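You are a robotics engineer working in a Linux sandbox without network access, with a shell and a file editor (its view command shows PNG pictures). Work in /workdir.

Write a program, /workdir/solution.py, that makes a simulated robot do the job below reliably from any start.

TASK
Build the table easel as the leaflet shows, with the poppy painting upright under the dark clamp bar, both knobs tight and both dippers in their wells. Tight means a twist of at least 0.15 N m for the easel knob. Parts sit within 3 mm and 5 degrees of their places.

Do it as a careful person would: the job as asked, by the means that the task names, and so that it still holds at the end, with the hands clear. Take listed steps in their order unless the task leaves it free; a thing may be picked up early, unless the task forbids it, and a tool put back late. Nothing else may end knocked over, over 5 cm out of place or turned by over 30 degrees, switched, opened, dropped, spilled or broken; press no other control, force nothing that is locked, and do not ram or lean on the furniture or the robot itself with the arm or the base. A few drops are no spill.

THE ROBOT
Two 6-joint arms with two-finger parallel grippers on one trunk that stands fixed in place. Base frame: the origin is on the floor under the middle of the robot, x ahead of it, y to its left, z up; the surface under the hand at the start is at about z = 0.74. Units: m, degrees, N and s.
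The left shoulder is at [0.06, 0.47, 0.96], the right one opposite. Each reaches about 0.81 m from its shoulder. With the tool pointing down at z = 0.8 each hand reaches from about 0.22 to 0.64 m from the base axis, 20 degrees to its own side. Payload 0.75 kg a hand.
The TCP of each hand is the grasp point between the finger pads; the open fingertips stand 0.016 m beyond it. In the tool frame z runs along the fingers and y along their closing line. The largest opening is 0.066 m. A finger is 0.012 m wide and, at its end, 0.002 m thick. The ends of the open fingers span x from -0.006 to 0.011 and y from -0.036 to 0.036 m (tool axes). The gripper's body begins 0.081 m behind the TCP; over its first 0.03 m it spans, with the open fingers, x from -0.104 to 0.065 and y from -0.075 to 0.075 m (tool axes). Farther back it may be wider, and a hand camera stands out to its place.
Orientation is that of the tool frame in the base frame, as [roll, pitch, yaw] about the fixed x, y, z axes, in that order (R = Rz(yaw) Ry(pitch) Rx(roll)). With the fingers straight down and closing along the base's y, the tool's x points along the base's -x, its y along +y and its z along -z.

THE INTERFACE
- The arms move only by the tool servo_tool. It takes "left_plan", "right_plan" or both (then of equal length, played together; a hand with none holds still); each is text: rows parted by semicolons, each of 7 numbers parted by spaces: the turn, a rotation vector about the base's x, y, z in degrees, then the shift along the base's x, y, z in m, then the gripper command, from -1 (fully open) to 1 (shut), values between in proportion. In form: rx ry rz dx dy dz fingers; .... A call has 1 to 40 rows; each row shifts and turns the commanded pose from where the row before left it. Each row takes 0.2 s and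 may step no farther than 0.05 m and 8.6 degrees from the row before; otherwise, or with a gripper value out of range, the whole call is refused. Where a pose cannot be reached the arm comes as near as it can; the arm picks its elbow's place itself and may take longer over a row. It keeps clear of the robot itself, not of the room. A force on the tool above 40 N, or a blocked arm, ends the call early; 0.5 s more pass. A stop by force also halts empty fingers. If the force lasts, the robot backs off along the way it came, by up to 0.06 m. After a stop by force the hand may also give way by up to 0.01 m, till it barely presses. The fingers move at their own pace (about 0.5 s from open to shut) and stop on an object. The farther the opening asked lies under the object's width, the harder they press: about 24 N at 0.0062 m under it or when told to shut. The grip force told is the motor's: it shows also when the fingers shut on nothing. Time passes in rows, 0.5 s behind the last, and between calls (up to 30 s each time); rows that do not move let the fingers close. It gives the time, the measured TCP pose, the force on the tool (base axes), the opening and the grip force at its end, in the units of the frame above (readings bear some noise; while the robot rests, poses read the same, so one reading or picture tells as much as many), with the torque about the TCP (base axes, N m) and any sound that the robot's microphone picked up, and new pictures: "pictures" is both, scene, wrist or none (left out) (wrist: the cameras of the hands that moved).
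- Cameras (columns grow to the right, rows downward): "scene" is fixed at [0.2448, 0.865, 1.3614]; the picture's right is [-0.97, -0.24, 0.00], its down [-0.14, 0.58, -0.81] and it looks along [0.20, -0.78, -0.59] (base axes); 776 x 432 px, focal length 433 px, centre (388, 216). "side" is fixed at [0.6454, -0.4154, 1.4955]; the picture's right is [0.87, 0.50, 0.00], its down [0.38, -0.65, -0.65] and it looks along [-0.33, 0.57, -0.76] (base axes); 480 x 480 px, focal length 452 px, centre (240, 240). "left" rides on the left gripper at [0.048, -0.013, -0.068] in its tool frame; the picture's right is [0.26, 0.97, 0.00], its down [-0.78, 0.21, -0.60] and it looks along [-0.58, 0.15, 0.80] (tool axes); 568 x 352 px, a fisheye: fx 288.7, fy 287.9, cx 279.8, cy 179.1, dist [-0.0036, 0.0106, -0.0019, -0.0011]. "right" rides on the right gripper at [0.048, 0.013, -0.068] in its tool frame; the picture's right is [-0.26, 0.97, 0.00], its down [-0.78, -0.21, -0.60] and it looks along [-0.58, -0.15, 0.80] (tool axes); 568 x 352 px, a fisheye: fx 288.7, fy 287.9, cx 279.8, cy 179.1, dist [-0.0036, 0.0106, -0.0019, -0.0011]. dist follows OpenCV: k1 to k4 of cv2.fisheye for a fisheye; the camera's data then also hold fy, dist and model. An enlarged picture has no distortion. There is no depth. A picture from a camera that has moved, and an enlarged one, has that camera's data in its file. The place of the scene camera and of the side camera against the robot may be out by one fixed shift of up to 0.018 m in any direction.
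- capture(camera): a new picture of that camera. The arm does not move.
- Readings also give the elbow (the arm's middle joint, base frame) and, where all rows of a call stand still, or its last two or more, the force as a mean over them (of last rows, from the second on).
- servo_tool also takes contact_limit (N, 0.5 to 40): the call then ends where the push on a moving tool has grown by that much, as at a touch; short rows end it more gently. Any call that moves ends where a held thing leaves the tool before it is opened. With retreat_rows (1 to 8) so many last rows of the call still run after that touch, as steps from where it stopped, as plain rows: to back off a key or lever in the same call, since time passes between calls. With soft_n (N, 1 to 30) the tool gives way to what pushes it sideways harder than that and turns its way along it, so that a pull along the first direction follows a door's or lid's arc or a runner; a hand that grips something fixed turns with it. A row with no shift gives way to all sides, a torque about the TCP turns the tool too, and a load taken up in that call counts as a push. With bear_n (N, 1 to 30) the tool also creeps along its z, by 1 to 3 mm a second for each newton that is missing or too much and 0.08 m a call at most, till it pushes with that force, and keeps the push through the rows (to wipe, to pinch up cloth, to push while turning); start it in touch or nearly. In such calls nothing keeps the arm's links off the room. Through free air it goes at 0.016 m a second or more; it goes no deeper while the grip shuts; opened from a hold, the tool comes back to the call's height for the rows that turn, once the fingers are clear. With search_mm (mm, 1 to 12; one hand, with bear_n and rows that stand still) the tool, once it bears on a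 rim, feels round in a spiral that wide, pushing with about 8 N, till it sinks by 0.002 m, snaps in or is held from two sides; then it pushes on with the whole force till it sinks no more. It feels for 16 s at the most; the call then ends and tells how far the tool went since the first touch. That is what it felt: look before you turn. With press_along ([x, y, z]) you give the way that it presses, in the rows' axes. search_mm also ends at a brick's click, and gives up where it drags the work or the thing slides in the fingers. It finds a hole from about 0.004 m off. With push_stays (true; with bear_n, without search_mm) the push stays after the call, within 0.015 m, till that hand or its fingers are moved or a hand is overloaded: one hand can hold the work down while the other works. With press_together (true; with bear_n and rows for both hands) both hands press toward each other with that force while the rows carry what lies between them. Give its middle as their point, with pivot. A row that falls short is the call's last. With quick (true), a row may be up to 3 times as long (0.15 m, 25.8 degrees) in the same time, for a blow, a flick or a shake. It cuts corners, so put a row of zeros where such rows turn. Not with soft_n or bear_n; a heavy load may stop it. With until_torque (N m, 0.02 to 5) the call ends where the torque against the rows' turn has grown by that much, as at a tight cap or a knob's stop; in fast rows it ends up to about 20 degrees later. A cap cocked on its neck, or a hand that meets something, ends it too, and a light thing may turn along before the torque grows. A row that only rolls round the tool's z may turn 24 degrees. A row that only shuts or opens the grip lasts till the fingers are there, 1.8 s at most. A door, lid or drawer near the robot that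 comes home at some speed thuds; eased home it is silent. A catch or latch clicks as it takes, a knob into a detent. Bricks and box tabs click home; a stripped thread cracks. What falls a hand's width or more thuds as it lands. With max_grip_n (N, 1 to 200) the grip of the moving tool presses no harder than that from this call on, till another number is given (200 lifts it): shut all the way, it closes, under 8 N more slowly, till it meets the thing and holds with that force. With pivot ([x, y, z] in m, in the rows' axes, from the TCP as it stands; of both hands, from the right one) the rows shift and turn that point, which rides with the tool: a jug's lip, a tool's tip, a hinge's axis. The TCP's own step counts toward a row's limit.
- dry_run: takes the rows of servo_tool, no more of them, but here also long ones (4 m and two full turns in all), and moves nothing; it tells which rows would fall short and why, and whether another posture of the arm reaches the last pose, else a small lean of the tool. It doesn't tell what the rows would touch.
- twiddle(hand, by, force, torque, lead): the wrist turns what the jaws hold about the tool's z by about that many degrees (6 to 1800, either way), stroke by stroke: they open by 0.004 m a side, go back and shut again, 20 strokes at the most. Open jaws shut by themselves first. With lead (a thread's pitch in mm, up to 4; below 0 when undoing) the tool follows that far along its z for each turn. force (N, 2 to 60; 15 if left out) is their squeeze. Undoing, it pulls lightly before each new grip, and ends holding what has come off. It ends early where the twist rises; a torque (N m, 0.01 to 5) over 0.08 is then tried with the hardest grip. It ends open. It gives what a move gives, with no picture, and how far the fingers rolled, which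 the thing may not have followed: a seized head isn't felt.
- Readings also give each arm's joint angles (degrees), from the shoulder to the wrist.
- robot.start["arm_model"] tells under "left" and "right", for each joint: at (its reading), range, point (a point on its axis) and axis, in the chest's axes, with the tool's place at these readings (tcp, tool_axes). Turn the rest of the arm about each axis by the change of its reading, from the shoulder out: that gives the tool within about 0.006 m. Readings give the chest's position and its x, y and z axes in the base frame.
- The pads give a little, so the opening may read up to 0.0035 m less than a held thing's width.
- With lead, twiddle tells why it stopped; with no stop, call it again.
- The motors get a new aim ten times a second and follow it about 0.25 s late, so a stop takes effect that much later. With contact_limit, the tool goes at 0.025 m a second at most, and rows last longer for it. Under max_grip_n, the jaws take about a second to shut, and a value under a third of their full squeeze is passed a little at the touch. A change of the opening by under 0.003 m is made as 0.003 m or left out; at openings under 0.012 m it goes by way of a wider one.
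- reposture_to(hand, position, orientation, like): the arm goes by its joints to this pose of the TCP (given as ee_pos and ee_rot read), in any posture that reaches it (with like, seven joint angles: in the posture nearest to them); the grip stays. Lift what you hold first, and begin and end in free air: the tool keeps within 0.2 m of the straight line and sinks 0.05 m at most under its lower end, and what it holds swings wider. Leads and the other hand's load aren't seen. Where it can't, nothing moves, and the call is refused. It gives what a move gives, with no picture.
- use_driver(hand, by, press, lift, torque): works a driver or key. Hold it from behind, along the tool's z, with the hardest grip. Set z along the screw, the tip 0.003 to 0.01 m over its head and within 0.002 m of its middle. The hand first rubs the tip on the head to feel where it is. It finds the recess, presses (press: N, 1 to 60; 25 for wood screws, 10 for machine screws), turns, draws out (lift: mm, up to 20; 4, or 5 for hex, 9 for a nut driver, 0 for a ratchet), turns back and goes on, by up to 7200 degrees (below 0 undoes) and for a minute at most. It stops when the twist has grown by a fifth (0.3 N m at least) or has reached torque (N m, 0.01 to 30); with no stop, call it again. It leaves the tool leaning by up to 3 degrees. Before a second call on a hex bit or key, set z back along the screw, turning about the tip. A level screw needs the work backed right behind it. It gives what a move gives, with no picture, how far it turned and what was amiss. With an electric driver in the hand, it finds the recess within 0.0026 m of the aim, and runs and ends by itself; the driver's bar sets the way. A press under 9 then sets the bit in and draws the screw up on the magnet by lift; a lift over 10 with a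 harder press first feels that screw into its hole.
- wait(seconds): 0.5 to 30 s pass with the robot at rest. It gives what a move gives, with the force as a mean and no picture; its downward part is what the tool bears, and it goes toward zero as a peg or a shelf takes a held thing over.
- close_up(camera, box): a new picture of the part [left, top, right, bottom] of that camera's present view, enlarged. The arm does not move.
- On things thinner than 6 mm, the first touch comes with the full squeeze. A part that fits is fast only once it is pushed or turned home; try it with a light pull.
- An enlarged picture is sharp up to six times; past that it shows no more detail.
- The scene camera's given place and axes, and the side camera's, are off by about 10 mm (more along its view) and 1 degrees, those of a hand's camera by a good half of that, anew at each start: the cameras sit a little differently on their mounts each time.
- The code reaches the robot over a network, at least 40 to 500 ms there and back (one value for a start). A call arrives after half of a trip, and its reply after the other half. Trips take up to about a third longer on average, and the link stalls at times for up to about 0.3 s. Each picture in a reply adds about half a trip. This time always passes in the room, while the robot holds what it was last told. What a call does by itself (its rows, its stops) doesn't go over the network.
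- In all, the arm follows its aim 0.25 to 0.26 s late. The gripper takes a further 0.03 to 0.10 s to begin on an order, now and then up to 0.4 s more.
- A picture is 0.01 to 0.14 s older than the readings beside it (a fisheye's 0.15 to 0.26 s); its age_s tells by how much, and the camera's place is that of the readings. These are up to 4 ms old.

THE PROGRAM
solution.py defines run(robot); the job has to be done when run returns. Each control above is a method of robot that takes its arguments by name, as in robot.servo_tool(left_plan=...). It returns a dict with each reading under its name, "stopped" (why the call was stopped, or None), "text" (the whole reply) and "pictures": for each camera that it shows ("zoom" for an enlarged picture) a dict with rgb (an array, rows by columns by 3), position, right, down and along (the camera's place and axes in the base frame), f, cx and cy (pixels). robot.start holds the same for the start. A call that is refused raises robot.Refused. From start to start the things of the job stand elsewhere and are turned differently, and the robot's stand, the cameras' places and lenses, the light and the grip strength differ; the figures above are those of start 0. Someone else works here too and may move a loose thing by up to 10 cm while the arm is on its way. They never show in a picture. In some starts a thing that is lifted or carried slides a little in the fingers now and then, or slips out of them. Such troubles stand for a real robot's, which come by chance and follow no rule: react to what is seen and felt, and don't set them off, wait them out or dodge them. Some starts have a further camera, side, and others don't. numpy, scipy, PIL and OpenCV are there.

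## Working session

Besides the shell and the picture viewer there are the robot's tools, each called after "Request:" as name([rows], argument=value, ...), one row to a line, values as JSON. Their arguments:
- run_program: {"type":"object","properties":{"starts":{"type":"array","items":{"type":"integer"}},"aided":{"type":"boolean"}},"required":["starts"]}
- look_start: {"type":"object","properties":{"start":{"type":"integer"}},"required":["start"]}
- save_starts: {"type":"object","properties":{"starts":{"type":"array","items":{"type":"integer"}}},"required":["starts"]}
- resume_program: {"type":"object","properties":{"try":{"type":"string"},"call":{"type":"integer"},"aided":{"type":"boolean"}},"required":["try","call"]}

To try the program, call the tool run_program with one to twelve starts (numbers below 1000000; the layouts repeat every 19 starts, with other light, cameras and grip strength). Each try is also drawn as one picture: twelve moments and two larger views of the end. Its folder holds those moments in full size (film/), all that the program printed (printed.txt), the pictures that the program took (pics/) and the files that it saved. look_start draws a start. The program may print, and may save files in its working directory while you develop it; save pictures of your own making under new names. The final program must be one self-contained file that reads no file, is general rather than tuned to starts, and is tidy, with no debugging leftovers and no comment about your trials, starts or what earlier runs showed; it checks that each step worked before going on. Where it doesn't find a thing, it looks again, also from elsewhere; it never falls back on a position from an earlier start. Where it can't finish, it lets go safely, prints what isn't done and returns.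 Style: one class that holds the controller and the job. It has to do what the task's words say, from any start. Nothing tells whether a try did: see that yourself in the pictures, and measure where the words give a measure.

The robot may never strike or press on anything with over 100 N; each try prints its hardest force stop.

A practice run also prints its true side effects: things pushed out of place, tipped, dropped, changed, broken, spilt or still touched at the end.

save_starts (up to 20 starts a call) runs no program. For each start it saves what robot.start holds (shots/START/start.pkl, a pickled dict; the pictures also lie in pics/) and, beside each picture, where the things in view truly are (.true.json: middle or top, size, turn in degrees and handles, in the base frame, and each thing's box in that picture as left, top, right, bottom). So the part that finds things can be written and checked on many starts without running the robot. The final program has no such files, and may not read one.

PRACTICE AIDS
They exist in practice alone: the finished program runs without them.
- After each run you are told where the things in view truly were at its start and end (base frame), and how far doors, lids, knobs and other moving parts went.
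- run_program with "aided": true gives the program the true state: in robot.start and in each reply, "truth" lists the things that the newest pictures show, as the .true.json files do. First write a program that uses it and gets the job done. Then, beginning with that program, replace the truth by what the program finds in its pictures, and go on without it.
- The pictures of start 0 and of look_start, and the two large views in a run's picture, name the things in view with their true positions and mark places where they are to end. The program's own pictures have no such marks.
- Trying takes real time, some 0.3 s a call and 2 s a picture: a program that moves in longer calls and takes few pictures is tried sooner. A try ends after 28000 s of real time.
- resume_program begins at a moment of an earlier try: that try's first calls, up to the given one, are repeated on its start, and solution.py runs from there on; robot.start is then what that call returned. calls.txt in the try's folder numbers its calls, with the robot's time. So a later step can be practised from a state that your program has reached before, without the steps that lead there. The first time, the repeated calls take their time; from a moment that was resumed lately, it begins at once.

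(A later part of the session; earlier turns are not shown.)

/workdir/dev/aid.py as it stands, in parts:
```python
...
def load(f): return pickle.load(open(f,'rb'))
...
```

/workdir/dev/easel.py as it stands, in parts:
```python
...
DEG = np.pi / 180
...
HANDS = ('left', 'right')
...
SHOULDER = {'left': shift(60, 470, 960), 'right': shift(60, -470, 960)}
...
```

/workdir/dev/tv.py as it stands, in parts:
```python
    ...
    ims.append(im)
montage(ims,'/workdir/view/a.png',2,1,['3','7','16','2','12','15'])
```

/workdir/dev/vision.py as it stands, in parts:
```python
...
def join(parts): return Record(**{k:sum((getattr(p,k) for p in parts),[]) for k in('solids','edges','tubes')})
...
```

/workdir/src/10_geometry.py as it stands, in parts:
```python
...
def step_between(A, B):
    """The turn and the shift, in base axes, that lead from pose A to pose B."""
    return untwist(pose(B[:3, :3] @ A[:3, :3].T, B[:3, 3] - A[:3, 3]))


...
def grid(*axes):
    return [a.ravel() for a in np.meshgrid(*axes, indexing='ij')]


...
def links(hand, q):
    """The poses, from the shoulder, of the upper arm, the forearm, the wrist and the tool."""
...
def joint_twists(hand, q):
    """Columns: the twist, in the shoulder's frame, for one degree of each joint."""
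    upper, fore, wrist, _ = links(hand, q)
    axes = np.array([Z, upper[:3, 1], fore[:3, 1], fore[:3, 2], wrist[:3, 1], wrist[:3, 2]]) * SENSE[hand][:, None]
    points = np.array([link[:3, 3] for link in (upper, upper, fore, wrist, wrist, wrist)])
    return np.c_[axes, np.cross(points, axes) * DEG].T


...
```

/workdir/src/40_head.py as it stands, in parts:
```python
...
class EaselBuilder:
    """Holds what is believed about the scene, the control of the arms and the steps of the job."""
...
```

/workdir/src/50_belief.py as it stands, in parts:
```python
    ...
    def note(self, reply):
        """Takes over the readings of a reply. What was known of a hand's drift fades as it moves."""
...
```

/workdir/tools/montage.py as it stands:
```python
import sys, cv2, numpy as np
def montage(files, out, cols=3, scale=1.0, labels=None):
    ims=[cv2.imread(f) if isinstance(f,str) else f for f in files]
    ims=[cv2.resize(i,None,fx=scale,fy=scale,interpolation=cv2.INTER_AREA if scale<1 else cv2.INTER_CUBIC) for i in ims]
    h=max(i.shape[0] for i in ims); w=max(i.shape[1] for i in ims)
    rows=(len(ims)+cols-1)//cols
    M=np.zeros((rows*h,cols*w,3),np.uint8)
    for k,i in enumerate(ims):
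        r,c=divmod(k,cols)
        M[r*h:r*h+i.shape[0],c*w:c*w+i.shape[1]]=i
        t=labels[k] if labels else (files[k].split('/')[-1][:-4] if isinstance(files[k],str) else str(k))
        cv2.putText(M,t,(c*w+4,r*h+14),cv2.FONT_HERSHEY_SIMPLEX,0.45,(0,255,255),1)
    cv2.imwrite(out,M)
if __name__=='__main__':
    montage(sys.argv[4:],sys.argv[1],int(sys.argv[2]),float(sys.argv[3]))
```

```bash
                moves = adjoint(self.place(frame.parent)) @ joint_twists(hand, self.joints(hand))
            else:
                moves = adjoint(self.place(link))
            J[:, frame.slot] = moves if link in ours else -moves
        return adjoint(inverse(self.place(name))) @ J

    def doubt(self, name, origin):
        J = self.sensitivity(name, origin)
        return J @ self.covariance @ J.T

    def loosen(self, name, doubt):
        slot = self.frames[name].slot
        self.covariance[slot, slot] += doubt

    def attach(self, name, parent, doubt):
        """From now on the frame moves with another parent."""
        frame, J = self.frames[name], self.sensitivity(name, parent)
        frame.T, frame.parent = self.relative(name, parent), parent
        self.covariance[frame.slot] = J @ self.covariance
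        self.covariance[:, frame.slot] = self.covariance @ J.T
        self.loosen(name, doubt)

    def remember(self):
        return (self.covariance.copy(), {name: frame.T for name, frame in self.frames.items()},
                {hand: arm.offsets for hand, arm in self.arms.items()})

    def restore(self, memory, correction=None):
        """Goes back to a remembered belief, with or without a correction of its errors."""
        self.covariance, poses, offsets = memory[0].copy(), *memory[1:]
        correction = np.zeros(len(self.covariance)) if correction is None else correction
        for name, frame in self.frames.items():
            frame.T = poses[name] @ twist(correction[frame.slot])
        for hand, arm in self.arms.items():
            flange = self.frames[hand + ' flange']
            arm.offsets = offsets[hand] + correction[flange.slot]
            flange.T = links(hand, self.joints(hand))[3]

    def note(self, reply):
        """Takes over the readings of a reply. What was known of a hand's drift fades as it moves."""
        self.reply = reply
        for hand, arm in self.arms.items():
            before, arm.read = arm.read, read_joints(reply, hand)
            arm.opening = reply[hand + '_gripper_width'] * 1000
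            self.frames[hand + ' flange'].T = links(hand, self.joints(hand))[3]
            self.frames[hand + ' finger+'].T = shift(y=arm.opening / 2)
            self.frames[hand + ' finger-'].T = shift(y=-arm.opening / 2)
            drift, kept = self.frames[hand + ' drift'], np.exp(-np.abs(arm.read - before).max() / 40)
            drift.T = twist(untwist(drift.T) * kept)
            self.covariance[drift.slot] *= kept
            self.covariance[:, drift.slot] *= kept
            self.loosen(hand + ' drift', DRIFT * (1 - kept ** 2))
        return reply

    def solids(self, name):
        return carried(self.place(name), MODELS[self.frames[name].kind].solids)

    def arm_solids(self, hand, q):
        upper, fore = (self.place(hand + ' shoulder') @ T for T in links(hand, q)[:2])
        return np.concatenate([carried(upper, MODELS['upper arm'].solids), carried(fore, MODELS['forearm'].solids)], -3)

    def all_solids(self, but=()):
        things = [self.solids(name) for name, frame in self.frames.items() if frame.kind and name not in but]
        return np.concatenate(things + [self.arm_solids(hand, self.joints(hand)) for hand in HANDS if hand not in but])

    # ------------------------------------------------------------ seeing

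    def view(self, camera, picture):
        if camera not in self.tints:
            self.tints[camera] = table_tint(self.lenses[camera])
        return Record(camera=camera, picture=picture, tones=colours(picture) - self.tints[camera])

    def outline_in(self, view, name, nudge=np.zeros(6)):
        body, back = MODELS[self.frames[name].kind], inverse(self.place(name) @ twist(nudge))
        blockers = np.concatenate([body.solids, carried(back, self.all_solids(but=[name]))])
        return outline(body, view.picture, back @ self.place(view.camera + ' camera'), blockers)

    def align(self, view, name, need=.6):
        """Corrects the belief so that the thing's edges lie on those of the view, if enough of them can.
        Gives the share of its edge points that fit, or None if too few are in view."""
        memory, J = self.remember(), self.sensitivity(name, view.camera + ' camera')
        root = np.linalg.cholesky(J @ self.covariance @ J.T + VIEW_NOISE)
        whiten = np.linalg.inv(root).T
        gain, guess, reach, share = self.covariance @ J.T @ whiten, np.zeros(6), None, None
        for stage in range(5):
            line = self.outline_in(view, name, VIEW_NOISE @ whiten @ guess)
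            if len(line.uv) < 12:
                share = share and 0.
                break
            slopes, tries = line.slopes @ root, guess[None]
            if reach is None:
                reach = max(2.5 * np.percentile(np.linalg.norm(slopes, axis=1) / line.scale, 80), 2.5)
                tries = np.r_[tries, self.random.normal(size=(int(min(4 * reach, 60)), 6))]
            found = edges_across(view.tones, line, int(np.clip(reach * np.median(line.scale), 4, 120)))
            widths = np.geomspace(reach / (3 if stage else 5), max(reach / 10, .25), 9)
            guess, rest, fits = pull_onto_edges(slopes, line.scale, *found, guess, tries, widths)
            self.restore(memory, gain @ guess)
            share = fits.mean()
            if reach < 2:
                break
            reach = np.clip(reach / 3.5, 1.2, 25 / 2 ** stage)
        if share and share >= need and guess @ guess < 36:
            self.covariance -= gain @ (np.eye(6) - rest) @ gain.T
            return share
        self.restore(memory)
        return share and min(share, need - .01)

E
cat > /workdir/tools/build.sh <<'E'
#!/bin/bash
cat /workdir/src/[0-9]*.py > /workdir/dev/easel.py
E
chmod +x /workdir/tools/build.sh; /workdir/tools/build.sh
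cat > /workdir/dev/aid.py <<'E'
import pickle,sys,time,os,glob
os.environ.setdefault('OMP_NUM_THREADS','1'); os.environ.setdefault('OPENBLAS_NUM_THREADS','1')
from easel import *
np.set_printoptions(suppress=True,precision=2,linewidth=200)
cv2.setNumThreads(1)
def load(f): return pickle.load(open(f,'rb'))
def truth_poses(truth):
    out={};n={}
    for t in truth:
        m=t['name']
        if 'centre' not in t or 'size' not in t: continue
        c=np.array(t['centre'])*1000; fl=lambda z,*o: shift(c[0],c[1],z)@turn(Z,t.get('yaw',0))@shift(*o)
        if 'base' in m: k,T='base',fl(740)
        elif 'board' in m: k,T=('right board' if t['size'][2]>.03 else 'left board'),fl(740)
        elif 'post' in m: k,T='post',fl(c[2])@turn(X,-90)@shift(z=-130)
        elif 'head' in m: k,T='head rail',fl(c[2]-7)
        elif 'ledge' in m: k,T='ledge',fl(c[2]-11,0,7,0)
        elif 'clamp' in m: k,T='clamp bar',fl(c[2])@turn(X,-t['tilt'])@shift(0,4,-6.3)
        elif 'knob' in m: k,T='knob',fl(c[2]-9)
        elif 'dipper' in m: k,T='dipper',fl(c[2]-20)
        elif 'poppy' in m: k,T='painting',fl(c[2]-75)
        else: continue
        n[k]=n.get(k,0)+1
        out[k+(' %d'%n[k] if k in('post','knob','dipper') else '')]=(k,T)
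    return out
def seed_truth(b,truth,noise=0):
    for name,(k,T) in truth_poses(truth).items():
        d=spread([0,0,2],[5,5,0]) if 'board' in k or k=='base' else spread([2,1,1],[4,.3,4],(0,0,130)) [[1,0,2,3,4,5]][:,[1,0,2,3,4,5]]*0+spread([.2,1.5,.3],[4,.3,4],(0,0,130)) if k=='post' else spread([6 if k=='clamp bar' else .5,.3,2],[4,4,.4+2*(k=='clamp bar')])
        if noise: T=T@twist(b.random.multivariate_normal(np.zeros(6),d)*noise)
        b.add(name,'table',inverse(b.place('table'))@T,d,k)
def draw(b,v,names,scale=1.):
    im=cv2.resize(cv2.cvtColor(v.picture['rgb'],cv2.COLOR_RGB2BGR),None,fx=scale,fy=scale,interpolation=cv2.INTER_CUBIC)
    for n in names:
        l=b.outline_in(v,n)
        if not len(l.uv): continue
        off,st=edges_across(v.tones,l,4); hit=(st*np.exp(-.5*(off/np.maximum(.25*l.scale,.8)[:,None])**2)).max(1)>.2
        for u,h in zip(l.uv,hit): cv2.circle(im,tuple(int(x) for x in (u*scale-.5)*16),20,(0,220,0) if h else (0,0,255),-1,cv2.LINE_AA,4)
    return im
sys.path.insert(0,'/workdir/tools')
from montage import montage
E
cat > /workdir/dev/t1.py <<'E'
from aid import *
for st in (10,11,8):
    s=load(f'/workdir/shots/{st}/start.pkl'); b=EaselBuilder(Record(start=s)); truth=load(f'/workdir/runs/006_start{st}/truth.pk')
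    seed_truth(b,truth,.7); print(st,{c:table_tint(p)[1:] for c,p in s['pictures'].items()})
    things=[n for n in b.frames if b.frames[n].parent=='table']
    t0=time.time(); ims=[]
    for f in sorted(glob.glob(f'/workdir/runs/006_start{st}/*.pkl')):
        p=load(f); h=p['cam']
        if 'fing' not in f and 'cal' not in f: continue
        b.note(p['state']); v=b.view(h,p)
        names=[h+' finger+',h+' finger-'] if 'fing' in f else sorted(things,key=lambda n:-len(b.outline_in(v,n).uv))[:5]
        before=b.relative(names[0],h+' camera'); sd=np.sqrt(np.diag(b.doubt(names[0],h+' camera')))
        r=[b.align(v,n) for n in names]
        e=untwist(inverse(before)@b.relative(names[0],h+' camera'))
        if st==10 or min(x or 1 for x in r)<.6: print(f[-20:-4],[(n[:6],x and round(float(x),2)) for n,x in zip(names,r)],e,sd)
    print('time',time.time()-t0,{h:b.arms[h].offsets for h in HANDS})
    TP=truth_poses(truth)
    for n in things: print('  ',n,untwist(inverse(inverse(TP['base'][1])@TP[n][1])@b.relative(n,'base')),np.sqrt(np.diag(b.doubt(n,'base'))))
E
cd /workdir/dev; python3 t1.py 2>&1 | cut -c1-230
```

```text
10 {'scene': array([0.09, 0.01], dtype=float32), 'right': array([0.13, 0.03], dtype=float32), 'left': array([0.14, 0.04], dtype=float32), 'side': array([0.17, 0.07], dtype=float32)}
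0/001_right_fing [('right ', 1.0), ('right ', 0.95)] [ 0.3   0.15 -0.17  5.76 -2.04 -3.22] [0.5  0.5  0.5  4.05 4.07 4.03]
0/002_right_fing [('right ', 0.92), ('right ', 0.96)] [ 0.08 -0.    0.07 -0.05  0.08  0.11] [0.33 0.33 0.27 0.26 0.22 0.61]
0/003_right_fing [('right ', 1.0), ('right ', 1.0)] [ 0.03  0.02  0.02 -0.02  0.03  0.05] [0.24 0.25 0.21 0.23 0.14 0.56]
0/004_right_fing [('right ', None), ('right ', 0.54)] [ 0. -0. -0.  0.  0.  0.] [0.21 0.22 0.19 0.21 0.11 0.51]
10/005_left_fing [('left f', 0.96), ('left f', 0.96)] [-0.03  0.15 -0.06 -1.61  2.45 -3.31] [0.5  0.5  0.5  4.06 4.07 4.04]
10/006_left_fing [('left f', 1.0), ('left f', 1.0)] [-0.09  0.   -0.07  0.02 -0.01 -0.05] [0.31 0.34 0.3  0.28 0.27 0.58]
10/007_left_fing [('left f', 1.0), ('left f', 1.0)] [ 0.    0.03 -0.   -0.03  0.05  0.06] [0.23 0.26 0.24 0.26 0.24 0.54]
10/008_left_fing [('left f', 0.6), ('left f', 0.27)] [-0.14  0.06 -0.19  0.1  -0.21 -0.33] [0.2  0.22 0.22 0.25 0.2  0.5 ]
t10/017_left_cal [('base', 0.97), ('left b', 0.72), ('post 2', 0.71), ('post 1', 0.71), ('head r', 0.94)] [ 2.98  1.2  -1.92  2.4  10.52  7.19] [ 2.74  2.92  3.46 25.75 25.08 21.94]
t10/018_left_cal [('base', 0.9), ('left b', 0.84), ('head r', 0.87), ('post 2', 0.89), ('post 1', 0.76)] [-0.17  0.69  0.31 -4.7  -1.62 -4.81] [0.78 0.74 0.4  4.96 4.95 4.84]
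t10/019_left_cal [('base', 0.94), ('painti', 0.58), ('right ', 0.77), ('knob 2', 0.98), ('post 2', 0.75)] [-0.4  -0.12 -0.54  2.18 -4.47 -0.69] [0.52 0.37 0.53 1.58 5.32 2.29]
t10/020_left_cal [('post 1', 0.8), ('left b', 0.68), ('head r', 0.84), ('post 2', 0.85), ('base', 0.92)] [-0.03 -0.19  0.01  0.5  -0.83 -0.41] [0.29 0.24 0.36 1.23 1.24 1.15]
t10/021_left_cal [('base', 0.94), ('left b', 0.91), ('head r', 1.0), ('painti', 0.76), ('knob 1', 0.98)] [-0.12 -0.13 -0.08  0.04 -0.66 -0.11] [0.22 0.19 0.21 0.93 1.8  1.67]
t10/022_left_cal [('base', 0.94), ('left b', 0.79), ('post 2', 0.86), ('head r', 0.86), ('post 1', 0.85)] [-0.04 -0.02 -0.02  0.54 -0.64 -0.18] [0.2  0.16 0.2  0.97 1.04 1.01]
t10/023_left_cal [('base', 0.95), ('clamp ', 0.89), ('ledge', 0.97), ('painti', 0.79), ('right ', 0.93)] [-0.05 -0.06 -0.03  0.33 -0.25 -0.14] [0.18 0.15 0.17 0.79 0.89 0.83]
t10/024_left_cal [('base', 0.92), ('clamp ', 0.81), ('ledge', 0.97), ('left b', 0.79), ('right ', 0.94)] [ 0.03 -0.05 -0.07 -0.03  0.03  0.26] [0.22 0.18 0.18 1.03 1.18 0.92]
t10/025_left_cal [('base', 0.94), ('right ', 0.78), ('clamp ', 1.0), ('painti', 0.75), ('left b', 0.87)] [ 0.06  0.02 -0.13  0.08 -0.56 -0.1 ] [0.19 0.17 0.16 0.88 1.04 0.91]
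t10/026_left_cal [('base', 0.94), ('left b', 0.92), ('head r', 0.99), ('post 2', 0.91), ('post 1', 0.9)] [-0.03 -0.01 -0.02 -0.04 -0.3   0.27] [0.15 0.14 0.15 0.75 1.02 0.89]
t10/027_left_cal [('left b', 0.79), ('base', 0.9), ('post 2', 0.74), ('post 1', 0.78), ('head r', 1.0)] [ 0.03 -0.05  0.02 -0.11  0.11  0.21] [0.16 0.15 0.15 0.86 0.76 0.64]
t10/028_left_cal [('base', 0.9), ('post 2', 0.83), ('left b', 0.71), ('head r', 0.93), ('post 1', 0.89)] [-0.01 -0.01 -0.01  0.29 -0.05  0.01] [0.16 0.14 0.15 0.85 0.82 0.78]
t10/029_left_cal [('base', 0.92), ('head r', 0.83), ('left b', 0.85), ('knob 2', 0.96), ('post 2', 0.77)] [ 0.03 -0.05 -0.02  0.38  0.1   0.46] [0.15 0.14 0.15 0.68 0.8  0.68]
t10/030_left_cal [('base', 0.84), ('left b', 0.83), ('post 2', 0.83), ('head r', 0.94), ('post 1', 0.75)] [-0.03 -0.06  0.01  0.08 -0.02  0.03] [0.16 0.15 0.15 0.88 0.81 0.82]
t10/031_left_cal [('base', 0.95), ('post 2', 0.75), ('head r', 0.97), ('right ', 0.89), ('left b', 0.76)] [-0.04  0.01 -0.01  0.12 -0.24 -0.12] [0.15 0.14 0.15 0.78 0.85 0.68]
t10/032_left_cal [('left b', 0.88), ('base', 0.87), ('head r', 0.9), ('post 2', 0.86), ('knob 2', 0.96)] [-0.09 -0.08  0.    0.49 -0.45 -0.09] [0.15 0.14 0.14 0.8  0.73 0.64]
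t10/033_left_cal [('base', 0.96), ('ledge', 0.88), ('clamp ', 0.87), ('left b', 0.76), ('right ', 0.75)] [-0.03  0.04 -0.   -0.22 -0.27 -0.36] [0.15 0.14 0.14 0.85 0.76 0.66]
t10/034_left_cal [('base', 0.94), ('left b', 0.86), ('post 1', 0.84), ('post 2', 0.74), ('head r', 1.0)] [ 0.01  0.04  0.02 -0.45  0.29  0.04] [0.14 0.14 0.14 0.77 0.96 0.78]
t10/035_left_cal [('base', 0.97), ('post 2', 0.84), ('left b', 0.8), ('head r', 0.81), ('post 1', 0.7)] [-0.05 -0.01 -0.03 -0.01 -0.36 -0.05] [0.14 0.13 0.14 0.7  0.81 0.68]
t10/036_left_cal [('base', 0.94), ('left b', 0.74), ('post 2', 0.8), ('head r', 0.91), ('post 1', 0.75)] [-0.01  0.    0.02  0.1   0.01 -0.22] [0.15 0.14 0.14 0.84 0.81 0.71]
t10/037_left_cal [('base', 0.95), ('ledge', 0.87), ('right ', 0.69), ('clamp ', 0.73), ('left b', 0.89)] [ 0.06  0.03 -0.01 -0.14 -0.05 -0.11] [0.16 0.18 0.15 0.88 1.19 1.24]
t10/038_left_cal [('base', 0.93), ('left b', 0.93), ('head r', 0.99), ('post 2', 0.89), ('knob 2', 0.98)] [ 0.04 -0.03 -0.07 -0.05 -0.22  0.34] [0.15 0.14 0.14 0.79 1.14 1.02]
10/039_right_cal [('base', 0.9), ('right ', 0.8), ('clamp ', 0.95), ('ledge', 0.94), ('dipper', 0.94)] [-0.58  1.15 -0.98 -3.07 -1.6   1.76] [ 2.77  2.86  2.86 22.14 21.39 16.72]
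10/040_right_cal [('base', 0.95), ('ledge', 0.98), ('clamp ', 0.94), ('post 2', 0.75), ('post 1', 0.72)] [ 0.01 -0.52 -0.    2.98 -1.03 -3.71] [0.69 0.56 0.58 3.66 4.35 4.36]
10/041_right_cal [('base', 0.94), ('ledge', 0.89), ('right ', 0.85), ('clamp ', 0.96), ('left b', 0.94)] [ 0.24 -0.51 -0.14  2.38  1.04 -3.39] [0.48 0.52 0.48 2.55 4.01 4.19]
10/042_right_cal [('base', 0.92), ('ledge', 0.89), ('clamp ', 0.98), ('right ', 0.9), ('head r', 0.7)] [-0.04  0.2   0.02 -0.83  0.27  0.95] [0.18 0.19 0.15 1.06 1.14 1.41]
10/043_right_cal [('base', 0.97), ('right ', 0.79), ('left b', 0.82), ('clamp ', 0.89), ('ledge', 0.85)] [-0.07 -0.03 -0.02 -0.42 -0.04 -0.17] [0.21 0.25 0.2  1.35 1.22 1.01]
10/044_right_cal [('base', 0.94), ('ledge', 0.78), ('right ', 0.92), ('clamp ', 0.91), ('painti', 0.93)] [ 0.05 -0.03  0.03  0.01 -0.32 -0.29] [0.17 0.17 0.14 0.87 1.14 1.07]
10/045_right_cal [('ledge', 0.82), ('base', 0.99), ('right ', 0.73), ('clamp ', 1.0), ('dipper', 0.85)] [-0.04  0.   -0.03  0.12  0.15 -0.06] [0.39 0.21 0.15 0.85 0.87 0.67]
10/046_right_cal [('base', 0.94), ('ledge', 0.91), ('clamp ', 0.92), ('right ', 0.86), ('dipper', 0.74)] [-0.06  0.12 -0.02 -0.22  0.13  0.26] [0.2  0.17 0.15 0.96 0.99 0.86]
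10/047_right_cal [('base', 0.96), ('clamp ', 0.92), ('left b', 0.81), ('knob 1', 0.91), ('knob 2', 0.96)] [-0.02  0.09  0.01  0.02 -0.08  0.22] [0.15 0.14 0.13 0.67 0.76 0.59]
10/048_right_cal [('base', 0.97), ('knob 1', 0.91), ('knob 2', 0.93), ('left b', 0.95), ('clamp ', 0.97)] [-0.03 -0.    0.05 -0.03 -0.05 -0.12] [0.16 0.14 0.15 0.77 0.8  0.57]
10/049_right_cal [('base', 0.95), ('left b', 0.87), ('knob 1', 0.93), ('knob 2', 0.96), ('post 2', 0.79)] [-0.02 -0.    0.01  0.03 -0.04 -0.16] [0.12 0.1  0.1  0.52 0.55 0.44]
10/050_right_cal [('base', 0.94), ('clamp ', 0.91), ('ledge', 1.0), ('left b', 0.89), ('knob 1', 0.91)] [ 0.02 -0.07  0.02  0.26 -0.06  0.02] [0.14 0.14 0.13 0.69 0.91 0.87]
10/051_right_cal [('base', 0.93), ('clamp ', 0.89), ('ledge', 1.0), ('left b', 0.71), ('right ', 0.93)] [-0.04 -0.05  0.02  0.01 -0.29 -0.16] [0.15 0.14 0.14 0.76 0.98 0.82]
10/052_right_cal [('base', 0.94), ('ledge', 0.98), ('post 2', 0.79), ('left b', 0.88), ('post 1', 0.6)] [ 0.   -0.09 -0.02  0.09 -0.04 -0.27] [0.15 0.15 0.15 0.76 1.1  0.97]
10/053_right_cal [('base', 0.93), ('clamp ', 0.92), ('right ', 0.94), ('post 2', 0.86), ('knob 2', 0.96)] [-0.01  0.02  0.02  0.26  0.1  -0.17] [0.14 0.13 0.13 0.68 0.96 0.82]
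10/054_right_cal [('base', 0.95), ('right ', 0.79), ('post 2', 0.83), ('post 1', 0.86), ('head r', 0.98)] [-0.01  0.15 -0.   -0.16  0.09  0.03] [0.15 0.15 0.13 0.81 0.74 0.62]
10/055_right_cal [('base', 0.93), ('clamp ', 0.91), ('right ', 0.85), ('left b', 0.98), ('ledge', 1.0)] [ 0.01  0.01 -0.   -0.23  0.18  0.09] [0.13 0.13 0.13 0.75 0.75 0.52]
10/056_right_cal [('base', 0.96), ('clamp ', 0.93), ('ledge', 0.95), ('right ', 0.92), ('dipper', 0.91)] [ 0.02  0.02 -0.03  0.21  0.22  0.1 ] [0.14 0.14 0.13 0.77 1.04 0.9 ]
10/057_right_cal [('base', 0.94), ('ledge', 0.82), ('clamp ', 0.84), ('right ', 0.75), ('painti', 0.76)] [ 0.02  0.07  0.01 -0.57 -0.08  0.31] [0.16 0.14 0.14 0.87 0.78 0.74]
10/058_right_cal [('base', 0.91), ('clamp ', 0.82), ('right ', 0.92), ('post 2', 0.83), ('post 1', 0.84)] [-0.    0.05  0.04 -0.27 -0.05  0.06] [0.14 0.13 0.13 0.81 0.75 0.67]
10/059_right_cal [('base', 0.96), ('ledge', 1.0), ('clamp ', 0.82), ('right ', 0.87), ('dipper', 0.94)] [-0.02  0.06  0.   -0.54 -0.2   0.14] [0.13 0.13 0.13 0.72 0.89 0.69]
10/060_right_cal [('base', 0.97), ('ledge', 0.94), ('clamp ', 0.96), ('right ', 0.74), ('dipper', 0.88)] [-0.01 -0.03  0.04  0.28 -0.13 -0.02] [0.1  0.1  0.09 0.44 0.49 0.42]
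time 4.3142149448394775 {'left': array([-1.02,  0.55, -0.07,  3.53,  0.61, -0.09]), 'right': array([ 0.23,  0.62,  0.16, -0.73, -0.12, -0.63])}
   base [-0. -0.  0.  0.  0.  0.] [0. 0. 0. 0. 0. 0.]
   post 1 [ 0.13  0.14 -0.25 -0.56  0.49  1.44] [0.11 0.09 0.27 0.29 0.33 0.32]
   dipper 1 [-0.32 -0.14 -1.94 -0.92 -0.35 -0.44] [0.4  0.28 2.01 0.33 0.33 0.31]
   post 2 [-0.06  0.06  0.11 -0.21 -0.81  1.2 ] [0.08 0.06 0.26 0.22 0.27 0.27]
   dipper 2 [-0.12  0.08 -1.24 -0.01 -0.26 -0.46] [0.42 0.28 2.01 0.34 0.4  0.32]
   ledge [ 0.58 -0.06  0.27  0.65 -0.94  0.46] [0.3  0.09 0.06 0.14 0.2  0.16]
   painting [ 0.03  0.02 -0.51  0.92  0.67  0.16] [0.21 0.14 0.14 0.34 0.47 0.27]
   clamp bar [0.53 0.05 0.25 1.06 0.01 0.41] [0.31 0.09 0.07 0.11 0.2  0.16]
   head rail [-0.04 -0.11 -0.08  1.07  0.21  0.43] [0.38 0.11 0.07 0.22 0.15 0.16]
   knob 1 [ 0.21 -0.16  0.4  -0.39 -0.55 -0.09] [0.46 0.29 2.01 0.27 0.26 0.23]
   knob 2 [ 0.1  -0.06  2.24  0.06  1.53  0.11] [0.44 0.28 2.01 0.2  0.24 0.21]
   right board [-0.    0.    0.24  0.67 -0.34  0.  ] [0.   0.   0.06 0.11 0.19 0.  ]
   left board [-0.    0.   -0.12 -0.2   0.83  0.  ] [0.   0.   0.05 0.12 0.22 0.  ]
11 {'scene': array([0.13, 0.03], dtype=float32), 'right': array([0.14, 0.04], dtype=float32), 'left': array([0.11, 0.02], dtype=float32), 'side': array([0.09, 0.01], dtype=float32)}
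1/004_right_fing [('right ', 0.6), ('right ', 0.5)] [-0.17  0.03 -0.18  0.22 -0.16 -0.54] [0.18 0.21 0.19 0.21 0.11 0.47]
t11/023_left_cal [('base', 0.0), ('right ', 0.0), ('painti', 0.72), ('left b', 0.0), ('post 1', 0.39)] [-0.    0.19  0.17 -1.23  1.1  -0.61] [0.25 0.21 0.21 1.09 1.34 0.95]
t11/024_left_cal [('base', 0.0), ('left b', 0.0), ('head r', 0.28), ('post 1', 0.0), ('post 2', 0.16)] [0. 0. 0. 0. 0. 0.] [0.26 0.26 0.21 1.22 1.47 1.21]
t11/026_left_cal [('base', 0.49), ('head r', 0.31), ('left b', 0.42), ('post 1', 0.38), ('right ', 0.0)] [ 0.  0. -0.  0.  0.  0.] [0.29 0.23 0.23 1.33 1.22 0.84]
11/033_right_cal [('base', 0.89), ('ledge', 0.93), ('right ', 0.86), ('clamp ', 1.0), ('painti', 0.57)] [ 0.12 -0.42  0.06  3.65 -0.94 -1.53] [0.64 0.71 0.43 3.94 4.06 2.63]
11/040_right_cal [('base', 0.99), ('post 2', 0.78), ('post 1', 0.58), ('head r', 0.95), ('left b', 0.83)] [ 0.05  0.06  0.03 -0.22 -0.27  0.4 ] [0.16 0.16 0.15 0.82 0.93 0.87]
time 4.091851234436035 {'left': array([ 0.46, -0.32,  0.3 , -1.52,  0.93,  1.57]), 'right': array([ 0.54,  0.37,  0.2 , -2.27, -1.04,  0.95])}
   base [0. 0. 0. 0. 0. 0.] [0. 0. 0. 0. 0. 0.]
   post 1 [ 0.08  0.3  -0.12 -1.59  0.38  1.92] [0.18 0.35 0.3  1.07 0.5  0.67]
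   dipper 1 [-0.72 -0.01 -1.99 -1.5  -2.14 -0.43] [0.39 0.28 2.01 0.31 0.34 0.32]
   post 2 [-0.09  0.09 -0.09 -1.03 -0.47  1.81] [0.16 0.23 0.29 0.71 0.46 0.5 ]
   dipper 2 [-0.54  0.08 -1.29 -1.95 -2.8  -0.16] [0.46 0.29 2.01 0.41 0.48 0.39]
   ledge [ 0.69 -0.08 -0.33 -0.04 -1.83  0.33] [0.27 0.1  0.07 0.14 0.24 0.16]
   painting [ 0.36  0.57  1.92  0.87 -3.09  0.55] [0.19 0.12 0.13 0.3  0.45 0.26]
   clamp bar [ 0.49  0.03 -0.31 -0.45 -1.84  0.31] [0.3  0.1  0.08 0.12 0.24 0.17]
   head rail [0.   0.05 0.1  1.57 0.3  0.1 ] [0.46 0.21 0.25 0.41 0.43 0.29]
   knob 1 [ 0.16 -0.17  0.35  1.74 -0.05 -0.01] [0.47 0.29 2.01 0.41 0.35 0.35]
   knob 2 [-0.11  0.01  2.19 -1.65 -0.15  0.1 ] [0.46 0.29 2.01 0.39 0.34 0.29]
   right board [ 0.   -0.   -0.32 -0.46 -2.12 -0.  ] [0.   0.   0.06 0.12 0.23 0.  ]
   left board [-0.   -0.   -0.   -0.63  1.82 -0.  ] [0.   0.   0.11 0.26 0.33 0.  ]
8 {'scene': array([ 0.02, -0.03], dtype=float32), 'right': array([0.12, 0.04], dtype=float32), 'left': array([ 0.01, -0.03], dtype=float32), 'side': array([0.19, 0.07], dtype=float32)}
t8/037_right_cal [('base', 0.92), ('post 2', 0.71), ('post 1', 0.59), ('head r', 0.74), ('ledge', 1.0)] [ 0.01  0.09 -0.11 -1.4   0.13  0.98] [0.18 0.2  0.18 1.06 1.17 1.09]
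time 4.207321405410767 {'left': array([-0.11, -0.21,  0.19,  0.72, -1.45,  0.43]), 'right': array([-1.02, -0.02, -0.39,  2.81,  2.7 , -2.  ])}
   base [0. 0. 0. 0. 0. 0.] [0. 0. 0. 0. 0. 0.]
   post 1 [ 0.18  0.13 -0.13 -0.89  0.53 -2.04] [0.2  0.61 0.3  2.15 0.54 0.98]
   dipper 1 [-0.33  0.03 -1.46  0.32  1.23 -0.37] [0.35 0.26 2.01 0.32 0.26 0.27]
   post 2 [-0.13 -0.52 -0.06  0.87 -0.53 -0.44] [0.17 0.34 0.29 1.08 0.48 0.58]
   dipper 2 [-0.32  0.05 -0.75 -1.    3.66 -0.13] [0.5  0.3  2.01 4.2  4.25 0.4 ]
   ledge [ 0.56 -0.05 -0.17  0.83 -0.45  0.58] [0.27 0.1  0.07 0.16 0.26 0.18]
   painting [ 0.2   0.   -0.14  0.12  0.29 -0.25] [0.28 0.15 0.19 0.39 0.73 0.29]
   clamp bar [ 1.22  0.1  -0.15  0.75 -0.01  0.69] [0.3  0.12 0.08 0.13 0.26 0.19]
   head rail [ 0.21  0.11  0.47 -0.82  0.55  0.11] [0.45 0.21 0.3  0.47 0.63 0.32]
   knob 1 [ 0.18 -0.15  0.89  0.79  1.31 -0.58] [0.48 0.29 2.01 0.46 0.3  0.37]
   knob 2 [-0.1  -0.02  2.72 -0.9  -0.83 -0.14] [0.48 0.29 2.01 0.59 0.44 0.37]
   right board [-0.   -0.   -0.19  0.22 -0.62 -0.  ] [0.   0.   0.07 0.13 0.25 0.  ]
   left board [ 0.    0.    0.26  0.39 -0.83 -0.  ] [0.   0.   0.12 0.32 0.37 0.  ]
```

```bash
cd /workdir; cat > solution.py <<'E'
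import sys; sys.path.insert(0,'/workdir/dev')
from aid import *
def run(robot):
    b=EaselBuilder(robot); rng=np.random.default_rng(1); log=[]
    def fk(h,q): return SHOULDER[h]@links(h,q)[3]
    def send(h,Ts,**kw):
        a=b.arms[h]
        for i in range(0,len(Ts),40):
            rows=[]
            for T in Ts[i:i+40]:
                s=step_between(a.aim,T); a.aim=T; rows.append(' '.join('%.6f'%x for x in [*s[:3],*s[3:]/1000,-1]))
            r=b.note(robot.servo_tool(**{h+'_plan':';'.join(rows)},**kw))
            if r['stopped']: print(r['text'][:300])
        return r
    def jm(h,q0,q1,tag):
        Ts=[];C=prev=b.arms[h].aim
        for t in np.linspace(0,1,200)[1:]:
            T=fk(h,q0+(q1-q0)*t); s=step_between(C,T)
            if np.linalg.norm(s[3:])>35 or np.linalg.norm(s[:3])>7.5: Ts.append(prev);C=prev
            prev=T
        r=send(h,Ts+[prev]); log.append((h,tag,q1.copy(),b.arms[h].read.copy(),r[h+'_force'],r[h+'_ft_torque'],r['time_s'],len(Ts)+1))
    for h in HANDS:
        q=b.arms[h].read.copy()
        for c in ([0,0,80,0,90,0],[10,20,70,50,40,-30],[0,-20,110,-40,50,60],[20,35,60,0,-40,0],[20,35,40,90,60,90]):
            c=np.array(c,float); jm(h,q,c,'big'); q=c
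            jm(h,q,q,'still')
            for k in range(22):
                n=q+rng.normal(size=6)*(np.array([.4,.4,.4,.8,.8,.8]) if k>7 else 2)
                jm(h,q,n,'small'); q=n
        jm(h,q,np.array([0,0,80,0,90,0.]),'big')
    pickle.dump(log,open('fric.pk','wb'))
E
echo
```

```text
(no output)
```

Request:
run_program(starts=[10,8,11], aided=true)

```text
start 10: the program ran to its end; ended at 306 s after 242 calls; force stops 0; side effects: none; picture: runs/007_start10/film.png
truly, at the start (base frame, m): easel base middle [0.502, -0.088, 0.773], turned -93.0 degrees; easel post middle [0.46, 0.306, 0.773], turned -89.0 degrees; water dipper middle [0.327, -0.276, 0.769], turned 1.0 degrees; easel post middle [0.461, 0.256, 0.773], turned -89.0 degrees; water dipper middle [0.346, -0.385, 0.769], turned -86.0 degrees; easel ledge middle [0.416, -0.334, 0.776], turned -86.0 degrees; poppy painting middle [0.592, -0.321, 0.824], turned -86.0 degrees; easel clamp bar middle [0.493, -0.328, 0.771], turned -86.0 degrees; easel head rail middle [0.462, 0.196, 0.772], turned 1.0 degrees; easel knob middle [0.493, 0.108, 0.758], turned 118.0 degrees; easel knob middle [0.573, 0.13, 0.758], turned -89.0 degrees; easel parts board middle [0.457, -0.331, 0.759], turned -86.0 degrees; easel parts board middle [0.462, 0.216, 0.752], turned -89.0 degrees; red painting shirt middle [0.612, -0.587, 0.762], its own corners (two of the hem, then the upper outer ends) [[0.592, -0.629, 0.741], [0.626, -0.594, 0.762], [0.545, -0.671, 0.743], [0.686, -0.619, 0.741]], the middle of its top edge [0.534, -0.487, 0.744], 24% lying open; easel leaflet middle [0.753, -0.138, 0.873], turned -92.0 degrees
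truly, at the end (base frame, m): easel base middle [0.502, -0.088, 0.773], turned -93.0 degrees; easel post middle [0.46, 0.306, 0.773], turned -89.0 degrees; water dipper middle [0.327, -0.276, 0.769], turned 1.0 degrees; easel post middle [0.461, 0.256, 0.773], turned -89.0 degrees; water dipper middle [0.346, -0.385, 0.769], turned -86.0 degrees; easel ledge middle [0.416, -0.334, 0.776], turned -86.0 degrees; poppy painting middle [0.592, -0.321, 0.824], turned -86.0 degrees; easel clamp bar middle [0.493, -0.328, 0.771], turned -86.0 degrees; easel head rail middle [0.462, 0.196, 0.772], turned 1.0 degrees; easel knob middle [0.493, 0.108, 0.758], turned 118.0 degrees; easel knob middle [0.573, 0.13, 0.758], turned -89.0 degrees; easel leaflet middle [0.753, -0.138, 0.873], turned -92.0 degrees

start 8: the program ran to its end; ended at 256 s after 242 calls; force stops 0; side effects: none; picture: runs/007_start8/film.png
truly, at the start (base frame, m): easel base middle [0.473, 0.043, 0.773], turned -89.0 degrees; easel post middle [0.415, 0.436, 0.773], turned -91.0 degrees; water dipper middle [0.291, -0.11, 0.769], turned 129.0 degrees; easel post middle [0.414, 0.386, 0.773], turned -91.0 degrees; water dipper middle [0.304, -0.203, 0.769], turned 99.0 degrees; easel ledge middle [0.369, -0.214, 0.776], turned -89.0 degrees; poppy painting middle [0.546, -0.212, 0.824], turned -89.0 degrees; easel clamp bar middle [0.447, -0.213, 0.771], turned -89.0 degrees; easel head rail middle [0.413, 0.326, 0.772], turned -1.0 degrees; easel knob middle [0.428, 0.174, 0.749], turned 68.0 degrees; easel knob middle [0.522, 0.256, 0.758], turned -91.0 degrees; easel parts board middle [0.411, -0.214, 0.759], turned -89.0 degrees; easel parts board middle [0.413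, 0.346, 0.752], turned -91.0 degrees; easel leaflet middle [0.715, 0.002, 0.873], turned -96.0 degrees
truly, at the end (base frame, m): easel base middle [0.473, 0.043, 0.773], turned -89.0 degrees; easel post middle [0.415, 0.436, 0.773], turned -91.0 degrees; water dipper middle [0.291, -0.11, 0.769], turned 129.0 degrees; easel post middle [0.414, 0.386, 0.773], turned -91.0 degrees; water dipper middle [0.304, -0.203, 0.769], turned 99.0 degrees; easel ledge middle [0.369, -0.214, 0.776], turned -89.0 degrees; poppy painting middle [0.546, -0.212, 0.824], turned -89.0 degrees; easel clamp bar middle [0.447, -0.213, 0.771], turned -89.0 degrees; easel head rail middle [0.413, 0.326, 0.772], turned -1.0 degrees; easel knob middle [0.428, 0.174, 0.749], turned 68.0 degrees; easel knob middle [0.522, 0.256, 0.758], turned -91.0 degrees; red painting shirt middle [0.562, -0.487, 0.762], its own corners (two of the hem, then the upper outer ends) [[0.542, -0.529, 0.741], [0.576, -0.494, 0.762], [0.495, -0.571, 0.743], [0.636, -0.519, 0.741]], the middle of its top edge [0.484, -0.387, 0.744], 24% lying open

start 11: the program ran to its end; ended at 248 s after 242 calls; force stops 0; side effects: none; picture: runs/007_start11/film.png
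truly, at the start (base frame, m): easel base middle [0.45, 0.095, 0.773], turned -92.0 degrees; easel post middle [0.389, 0.451, 0.773], turned -85.0 degrees; water dipper middle [0.289, -0.127, 0.769], turned -85.0 degrees; easel post middle [0.394, 0.401, 0.773], turned -85.0 degrees; water dipper middle [0.297, -0.217, 0.769], turned -85.0 degrees; easel ledge middle [0.366, -0.165, 0.776], turned -85.0 degrees; poppy painting middle [0.542, -0.15, 0.824], turned -85.0 degrees; easel clamp bar middle [0.444, -0.159, 0.771], turned -85.0 degrees; easel head rail middle [0.399, 0.342, 0.772], turned 5.0 degrees; easel knob middle [0.41, 0.272, 0.758], turned 39.0 degrees; easel knob middle [0.519, 0.3, 0.758], turned -159.0 degrees; easel parts board middle [0.408, -0.162, 0.759], turned -85.0 degrees; easel parts board middle [0.397, 0.361, 0.752], turned -85.0 degrees
truly, at the end (base frame, m): easel base middle [0.45, 0.095, 0.773], turned -92.0 degrees; easel post middle [0.389, 0.451, 0.773], turned -85.0 degrees; water dipper middle [0.289, -0.127, 0.769], turned -85.0 degrees; easel post middle [0.394, 0.401, 0.773], turned -85.0 degrees; water dipper middle [0.297, -0.217, 0.769], turned -85.0 degrees; easel ledge middle [0.366, -0.165, 0.776], turned -85.0 degrees; poppy painting middle [0.542, -0.15, 0.824], turned -85.0 degrees; easel clamp bar middle [0.444, -0.159, 0.771], turned -85.0 degrees; easel head rail middle [0.399, 0.342, 0.772], turned 5.0 degrees; easel knob middle [0.41, 0.272, 0.758], turned 39.0 degrees; easel knob middle [0.519, 0.3, 0.758], turned -159.0 degrees; red painting shirt middle [0.562, -0.437, 0.762], its own corners (two of the hem, then the upper outer ends) [[0.542, -0.479, 0.741], [0.576, -0.444, 0.762], [0.495, -0.521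, 0.743], [0.636, -0.469, 0.741]], the middle of its top edge [0.484, -0.337, 0.744], 24% lying open; easel parts board middle [0.397, 0.361, 0.752], turned -85.0 degrees
```

```bash
cd /workdir/dev; cat > fr.py <<'E'
from aid import *
def tau(h,q,F,M):
    tool=links(h,q)[3]; J=joint_twists(h,q)
    v=(J[3:]+np.cross(J[:3].T,tool[:3,3]).T*DEG)/DEG/1000
    return J[:3].T@M+v.T@F
log=load('/workdir/runs/007_start10/fric.pk')
prev=None
for h,tag,c,r,F,M,t,n in log[:52]:
    if prev is not None: print(tag,'dc',c-prev[0],'dr',r-prev[1],'e',c-r,'tau',tau(h,r,F,M))
    prev=(c,r)
E
python3 fr.py | sed 's/  */ /g' | cut -c1-200 | sed -n '1,4p;9,36p'
```

```text
still dc [0. 0. 0. 0. 0. 0.] dr [-0.12 -0.03 0.08 0.01 -0.02 -0.06] e [ 0.25 -1.28 1.35 -1.3 -1.37 0.06] tau [-0.13 -0.23 -2.26 -0.12 -1.48 0.02]
small dc [ 0.69 1.64 0.66 -2.61 1.81 0.89] dr [ 0.07 -0.05 0.33 -2.25 1.58 0.2 ] e [ 0.87 0.41 1.68 -1.66 -1.14 0.76] tau [-0.3 -0.69 -0.93 -0.16 -0.46 -0.03]
small dc [-1.07 1.16 0.73 0.59 0.06 1.09] dr [-0.4 1.03 0.81 -0.15 0.04 1.19] e [ 0.2 0.54 1.6 -0.92 -1.12 0.66] tau [ 0.16 -0.68 -0.77 0.08 -0.21 0. ]
small dc [-1.47 -0.33 -0.96 1.2 0.08 -0.58] dr [-1.63 0.07 -0.26 1.1 0.21 -0.34] e [ 0.35 0.14 0.9 -0.82 -1.25 0.41] tau [0.25 0.79 2.43 0.12 1.23 0.04]
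small dc [-0.14 -1.89 -0.2 0.19 0.07 -1.01] dr [-0.07 -2.08 0. 0.31 -0.25 -0.88] e [ 0.68 -1.77 1.67 -1.25 -1.55 0.59] tau [ 0.01 1.29 1.06 -0.08 -0.09 -0.02]
small dc [ 0.24 0.36 0.13 -0.65 0.59 -0.4 ] dr [-0.02 -0.02 -0.07 -0.25 0.29 -0.41] e [ 0.94 -1.39 1.87 -1.66 -1.25 0.6 ] tau [-0.11 1.02 0.39 -0.04 -0.46 0.02]
small dc [ 0.35 -0.43 0.37 -0.02 -1. -0.25] dr [ 0.35 -0.04 -0.03 -0.27 -0.1 -0.04] e [ 0.94 -1.78 2.27 -1.41 -2.15 0.39] tau [ 0.05 0.52 -0.85 0.03 -0.81 0. ]
small dc [ 0.02 0.11 -0.39 -0.89 0.16 -0.37] dr [ 0.04 -0.15 0.02 -0.52 -0.39 -0.65] e [ 0.92 -1.52 1.85 -1.77 -1.61 0.67] tau [ 0.01 0.78 0.01 0.04 -0.42 0. ]
small dc [ 0.09 0.3 -0.66 0.2 0.98 -0.24] dr [ 0.18 -0.01 -0.08 -0.21 0.3 0.04] e [ 0.83 -1.22 1.27 -1.36 -0.93 0.39] tau [-0.22 1.1 1.27 -0.14 0.15 0.01]
small dc [-0.32 0.3 0.1 0.72 -0.28 -1.19] dr [-0.02 -0.05 -0.47 0.39 0.37 -0.72] e [ 0.52 -0.86 1.84 -1.04 -1.58 -0.08] tau [-0.02 1.62 2.43 -0.11 0.76 0.02]
small dc [-0.04 -0.18 0.31 0.15 -1.3 -0.96] dr [-0. 0.02 -0.04 0.31 -1.09 -1.19] e [ 0.48 -1.06 2.19 -1.2 -1.8 0.16] tau [ 0.05 -0.07 -0.73 -0. -0.35 0. ]
small dc [ 0.35 0.27 -0.26 -0. 0.36 0.37] dr [ 0.19 0.02 0. -0.02 -0.01 0.09] e [ 0.64 -0.8 1.93 -1.18 -1.43 0.44] tau [-0.31 -0.2 -0.64 -0.16 -0.22 -0. ]
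small dc [ 0.35 0.1 -0.04 -0.21 0.84 -1.8 ] dr [ 0.06 -0.02 -0.05 0.05 1.01 -1.71] e [ 0.93 -0.68 1.95 -1.44 -1.59 0.35] tau [-0.1 0.66 2.05 -0.2 1.05 -0.01]
small dc [-0.06 0.01 -0.57 0.27 -0.52 0.69] dr [ 0.05 0. -0.45 -0.03 -0.11 0.56] e [ 0.83 -0.67 1.83 -1.13 -2. 0.48] tau [ 0.17 0.55 1.98 -0. 1.37 -0.04]
small dc [-0.05 0.27 0.49 0.31 -0.7 -1.21] dr [ 0.01 0.01 -0.07 0.51 -0.69 -1.27] e [ 0.77 -0.41 2.38 -1.33 -2.01 0.53] tau [-0.23 -0.78 -0.95 -0.1 -0.11 0.04]
small dc [ 0.7 -0.04 -0.28 0.12 -0.15 0.68] dr [ 0.3 0.01 0.05 0.14 -0.17 0.4 ] e [ 1.17 -0.47 2.05 -1.36 -2. 0.82] tau [-0.32 0.22 0.95 -0.25 0.7 0.01]
small dc [ 0.01 0.01 -0.29 0.38 -0.83 0.53] dr [ 0.15 0.04 -0.18 0.45 -0.63 0.27] e [ 1.03 -0.5 1.95 -1.43 -2.2 1.08] tau [-0.2 0.67 1.86 -0.23 1.19 -0.02]
small dc [ 0.61 -0.61 -0.99 0.49 2.04 -0.8 ] dr [ 0.44 0.05 -1. 0.61 1.28 -0.35] e [ 1.2 -1.17 1.96 -1.54 -1.44 0.63] tau [ 0.1 0.98 2.03 -0.09 0.88 -0. ]
small dc [-0.5 0.24 -0.34 -0.4 -0.28 0.43] dr [-0.04 -0.03 0. -0.12 -0.08 0.07] e [ 0.74 -0.9 1.62 -1.82 -1.64 0.98] tau [ 0.37 0.45 1.78 0.14 1.27 -0.02]
big dc [ 14.02 28.52 -7.07 47.26 -53.78 -28.28] dr [ 14.16 27.96 -6.53 45.43 -53.45 -26.89] e [ 0.6 -0.34 1.08 0. -1.97 -0.41] tau [ 1.14 0.14 2.14 -0.31 1.72 -0.03]
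still dc [0. 0. 0. 0. 0. 0.] dr [ 0.01 0.04 -0.02 0.84 -0.18 -0.69] e [ 0.58 -0.38 1.1 -0.84 -1.79 0.28] tau [ 0.68 -0.62 1. -0.14 1.1 -0.03]
small dc [-0.81 0.56 -0.35 -1.69 -0.64 -1.9 ] dr [-0.58 0.62 -0.05 -0.99 -0.59 -2.18] e [ 0.35 -0.44 0.8 -1.53 -1.84 0.55] tau [ 1.19 -0.15 1.79 -0.09 1.57 0.07]
small dc [ 0.01 -2.25 -2.19 2.91 -0.11 -0.11] dr [-0.05 0. -2.43 1.98 -0.29 0.37] e [ 0.42 -2.69 1.04 -0.59 -1.65 0.07] tau [ 0.1 1.76 1.58 -0.4 0.58 -0.05]
small dc [ 1.02 -0.84 -0.46 0.85 0.56 -2.32] dr [ 0.83 -0.5 -0.98 0.52 0.42 -1.68] e [ 0.61 -3.04 1.56 -0.26 -1.5 -0.56] tau [-0.02 2.18 1.51 -0.38 0.17 -0.02]
small dc [ 1.67 -1.18 -2.11 -1.8 -0.78 3.25] dr [ 1.58 -1.34 -1.7 -0.89 -0.49 2.31] e [ 0.69 -2.88 1.15 -1.17 -1.79 0.39] tau [-0.55 1.55 1.15 -0.29 0.26 0.03]
small dc [-2.35 0.32 -4.28 -0. 1.8 -0.47] dr [-1.89 -0.06 -4.52 -0.33 1.27 0.07] e [ 0.23 -2.51 1.4 -0.84 -1.26 -0.15] tau [ 0.56 1.06 1.57 -0.27 0.82 -0.01]
small dc [-1.26 0.46 1.4 1.33 3.94 0.42] dr [-1.4 -0.04 0.28 1.3 3.89 -0.08] e [ 0.36 -2. 2.52 -0.82 -1.21 0.35] tau [-0.35 -0.04 -1.37 0.17 -1.21 -0.07]
small dc [-1.18 -0.25 -0.14 0.22 -0.06 0.35] dr [-1.23 -0.01 0.3 0.41 0.11 0.3 ] e [ 0.4 -2.25 2.07 -1.01 -1.38 0.4 ] tau [-1.05 -0.45 -1.8 0.22 -1.32 -0.03]
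small dc [-3.34 1.66 -1.15 -2.35 1.28 2.63] dr [-3.19 0.32 -0.68 -2.3 1.23 3.08] e [ 0.25 -0.91 1.6 -1.06 -1.34 -0.04] tau [ 1.45 0.33 1.97 -0.2 1.56 0.01]
small dc [ 0.2 0.06 -0.37 2.3 0.7 -0.91] dr [ 0.03 -0.02 -0.01 1.75 0.25 -0.7 ] e [ 0.42 -0.83 1.24 -0.51 -0.88 -0.25] tau [ 0.73 -0.33 0.61 -0.06 0.66 -0. ]
small dc [-0.31 0.03 -0.62 0.13 -0.37 0.98] dr [-0.06 0.05 -0.08 0.63 0.04 0.11] e [ 0.17 -0.85 0.69 -1.01 -1.29 0.62] tau [ 0.41 0.52 1.72 -0.39 1.35 -0.06]
small dc [ 0.38 -1.08 0.02 -1.29 0.89 0.13] dr [ 0.03 0.01 -0.95 -1.58 0.96 1.22] e [ 0.52 -1.94 1.66 -0.72 -1.37 -0.46] tau [-0.44 1.42 2.15 -0.55 0.98 0.04]
```

```bash
cd /workdir/dev; cat > fr2.py <<'E'
from aid import *
import matplotlib; matplotlib.use('Agg'); import matplotlib.pyplot as plt
fig,ax=plt.subplots(4,6,figsize=(18,11))
for row,(st,hh) in enumerate(((10,'left'),(10,'right'),(8,'left'),(11,'right'))):
    log=[l for l in load(f'/workdir/runs/007_start{st}/fric.pk') if l[0]==hh]
    C=np.array([l[2] for l in log]); R=np.array([l[3] for l in log])
    for k in range(5):
        i=np.arange(k*24+2,k*24+24); E=C[i]-R[i]; m=(E.max(0)+E.min(0))/2
        for j in range(6): ax[row,j].plot((C[i]-R[i-1]-m)[:,j],(E-m)[:,j],'.'); ax[row,j].grid(True); ax[row,j].set_xlim(-4,4); ax[row,j].set_ylim(-1.5,1.5)
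        print(st,hh,k,m,C[i[0]].round())
plt.tight_layout(); plt.savefig('/workdir/view/a.png',dpi=80)
E
python3 fr2.py
```

```text
Traceback (most recent call last):
  File "/workdir/dev/fr2.py", line 2, in <module>
    import matplotlib; matplotlib.use('Agg'); import matplotlib.pyplot as plt
    ^^^^^^^^^^^^^^^^^
ModuleNotFoundError: No module named 'matplotlib'
```

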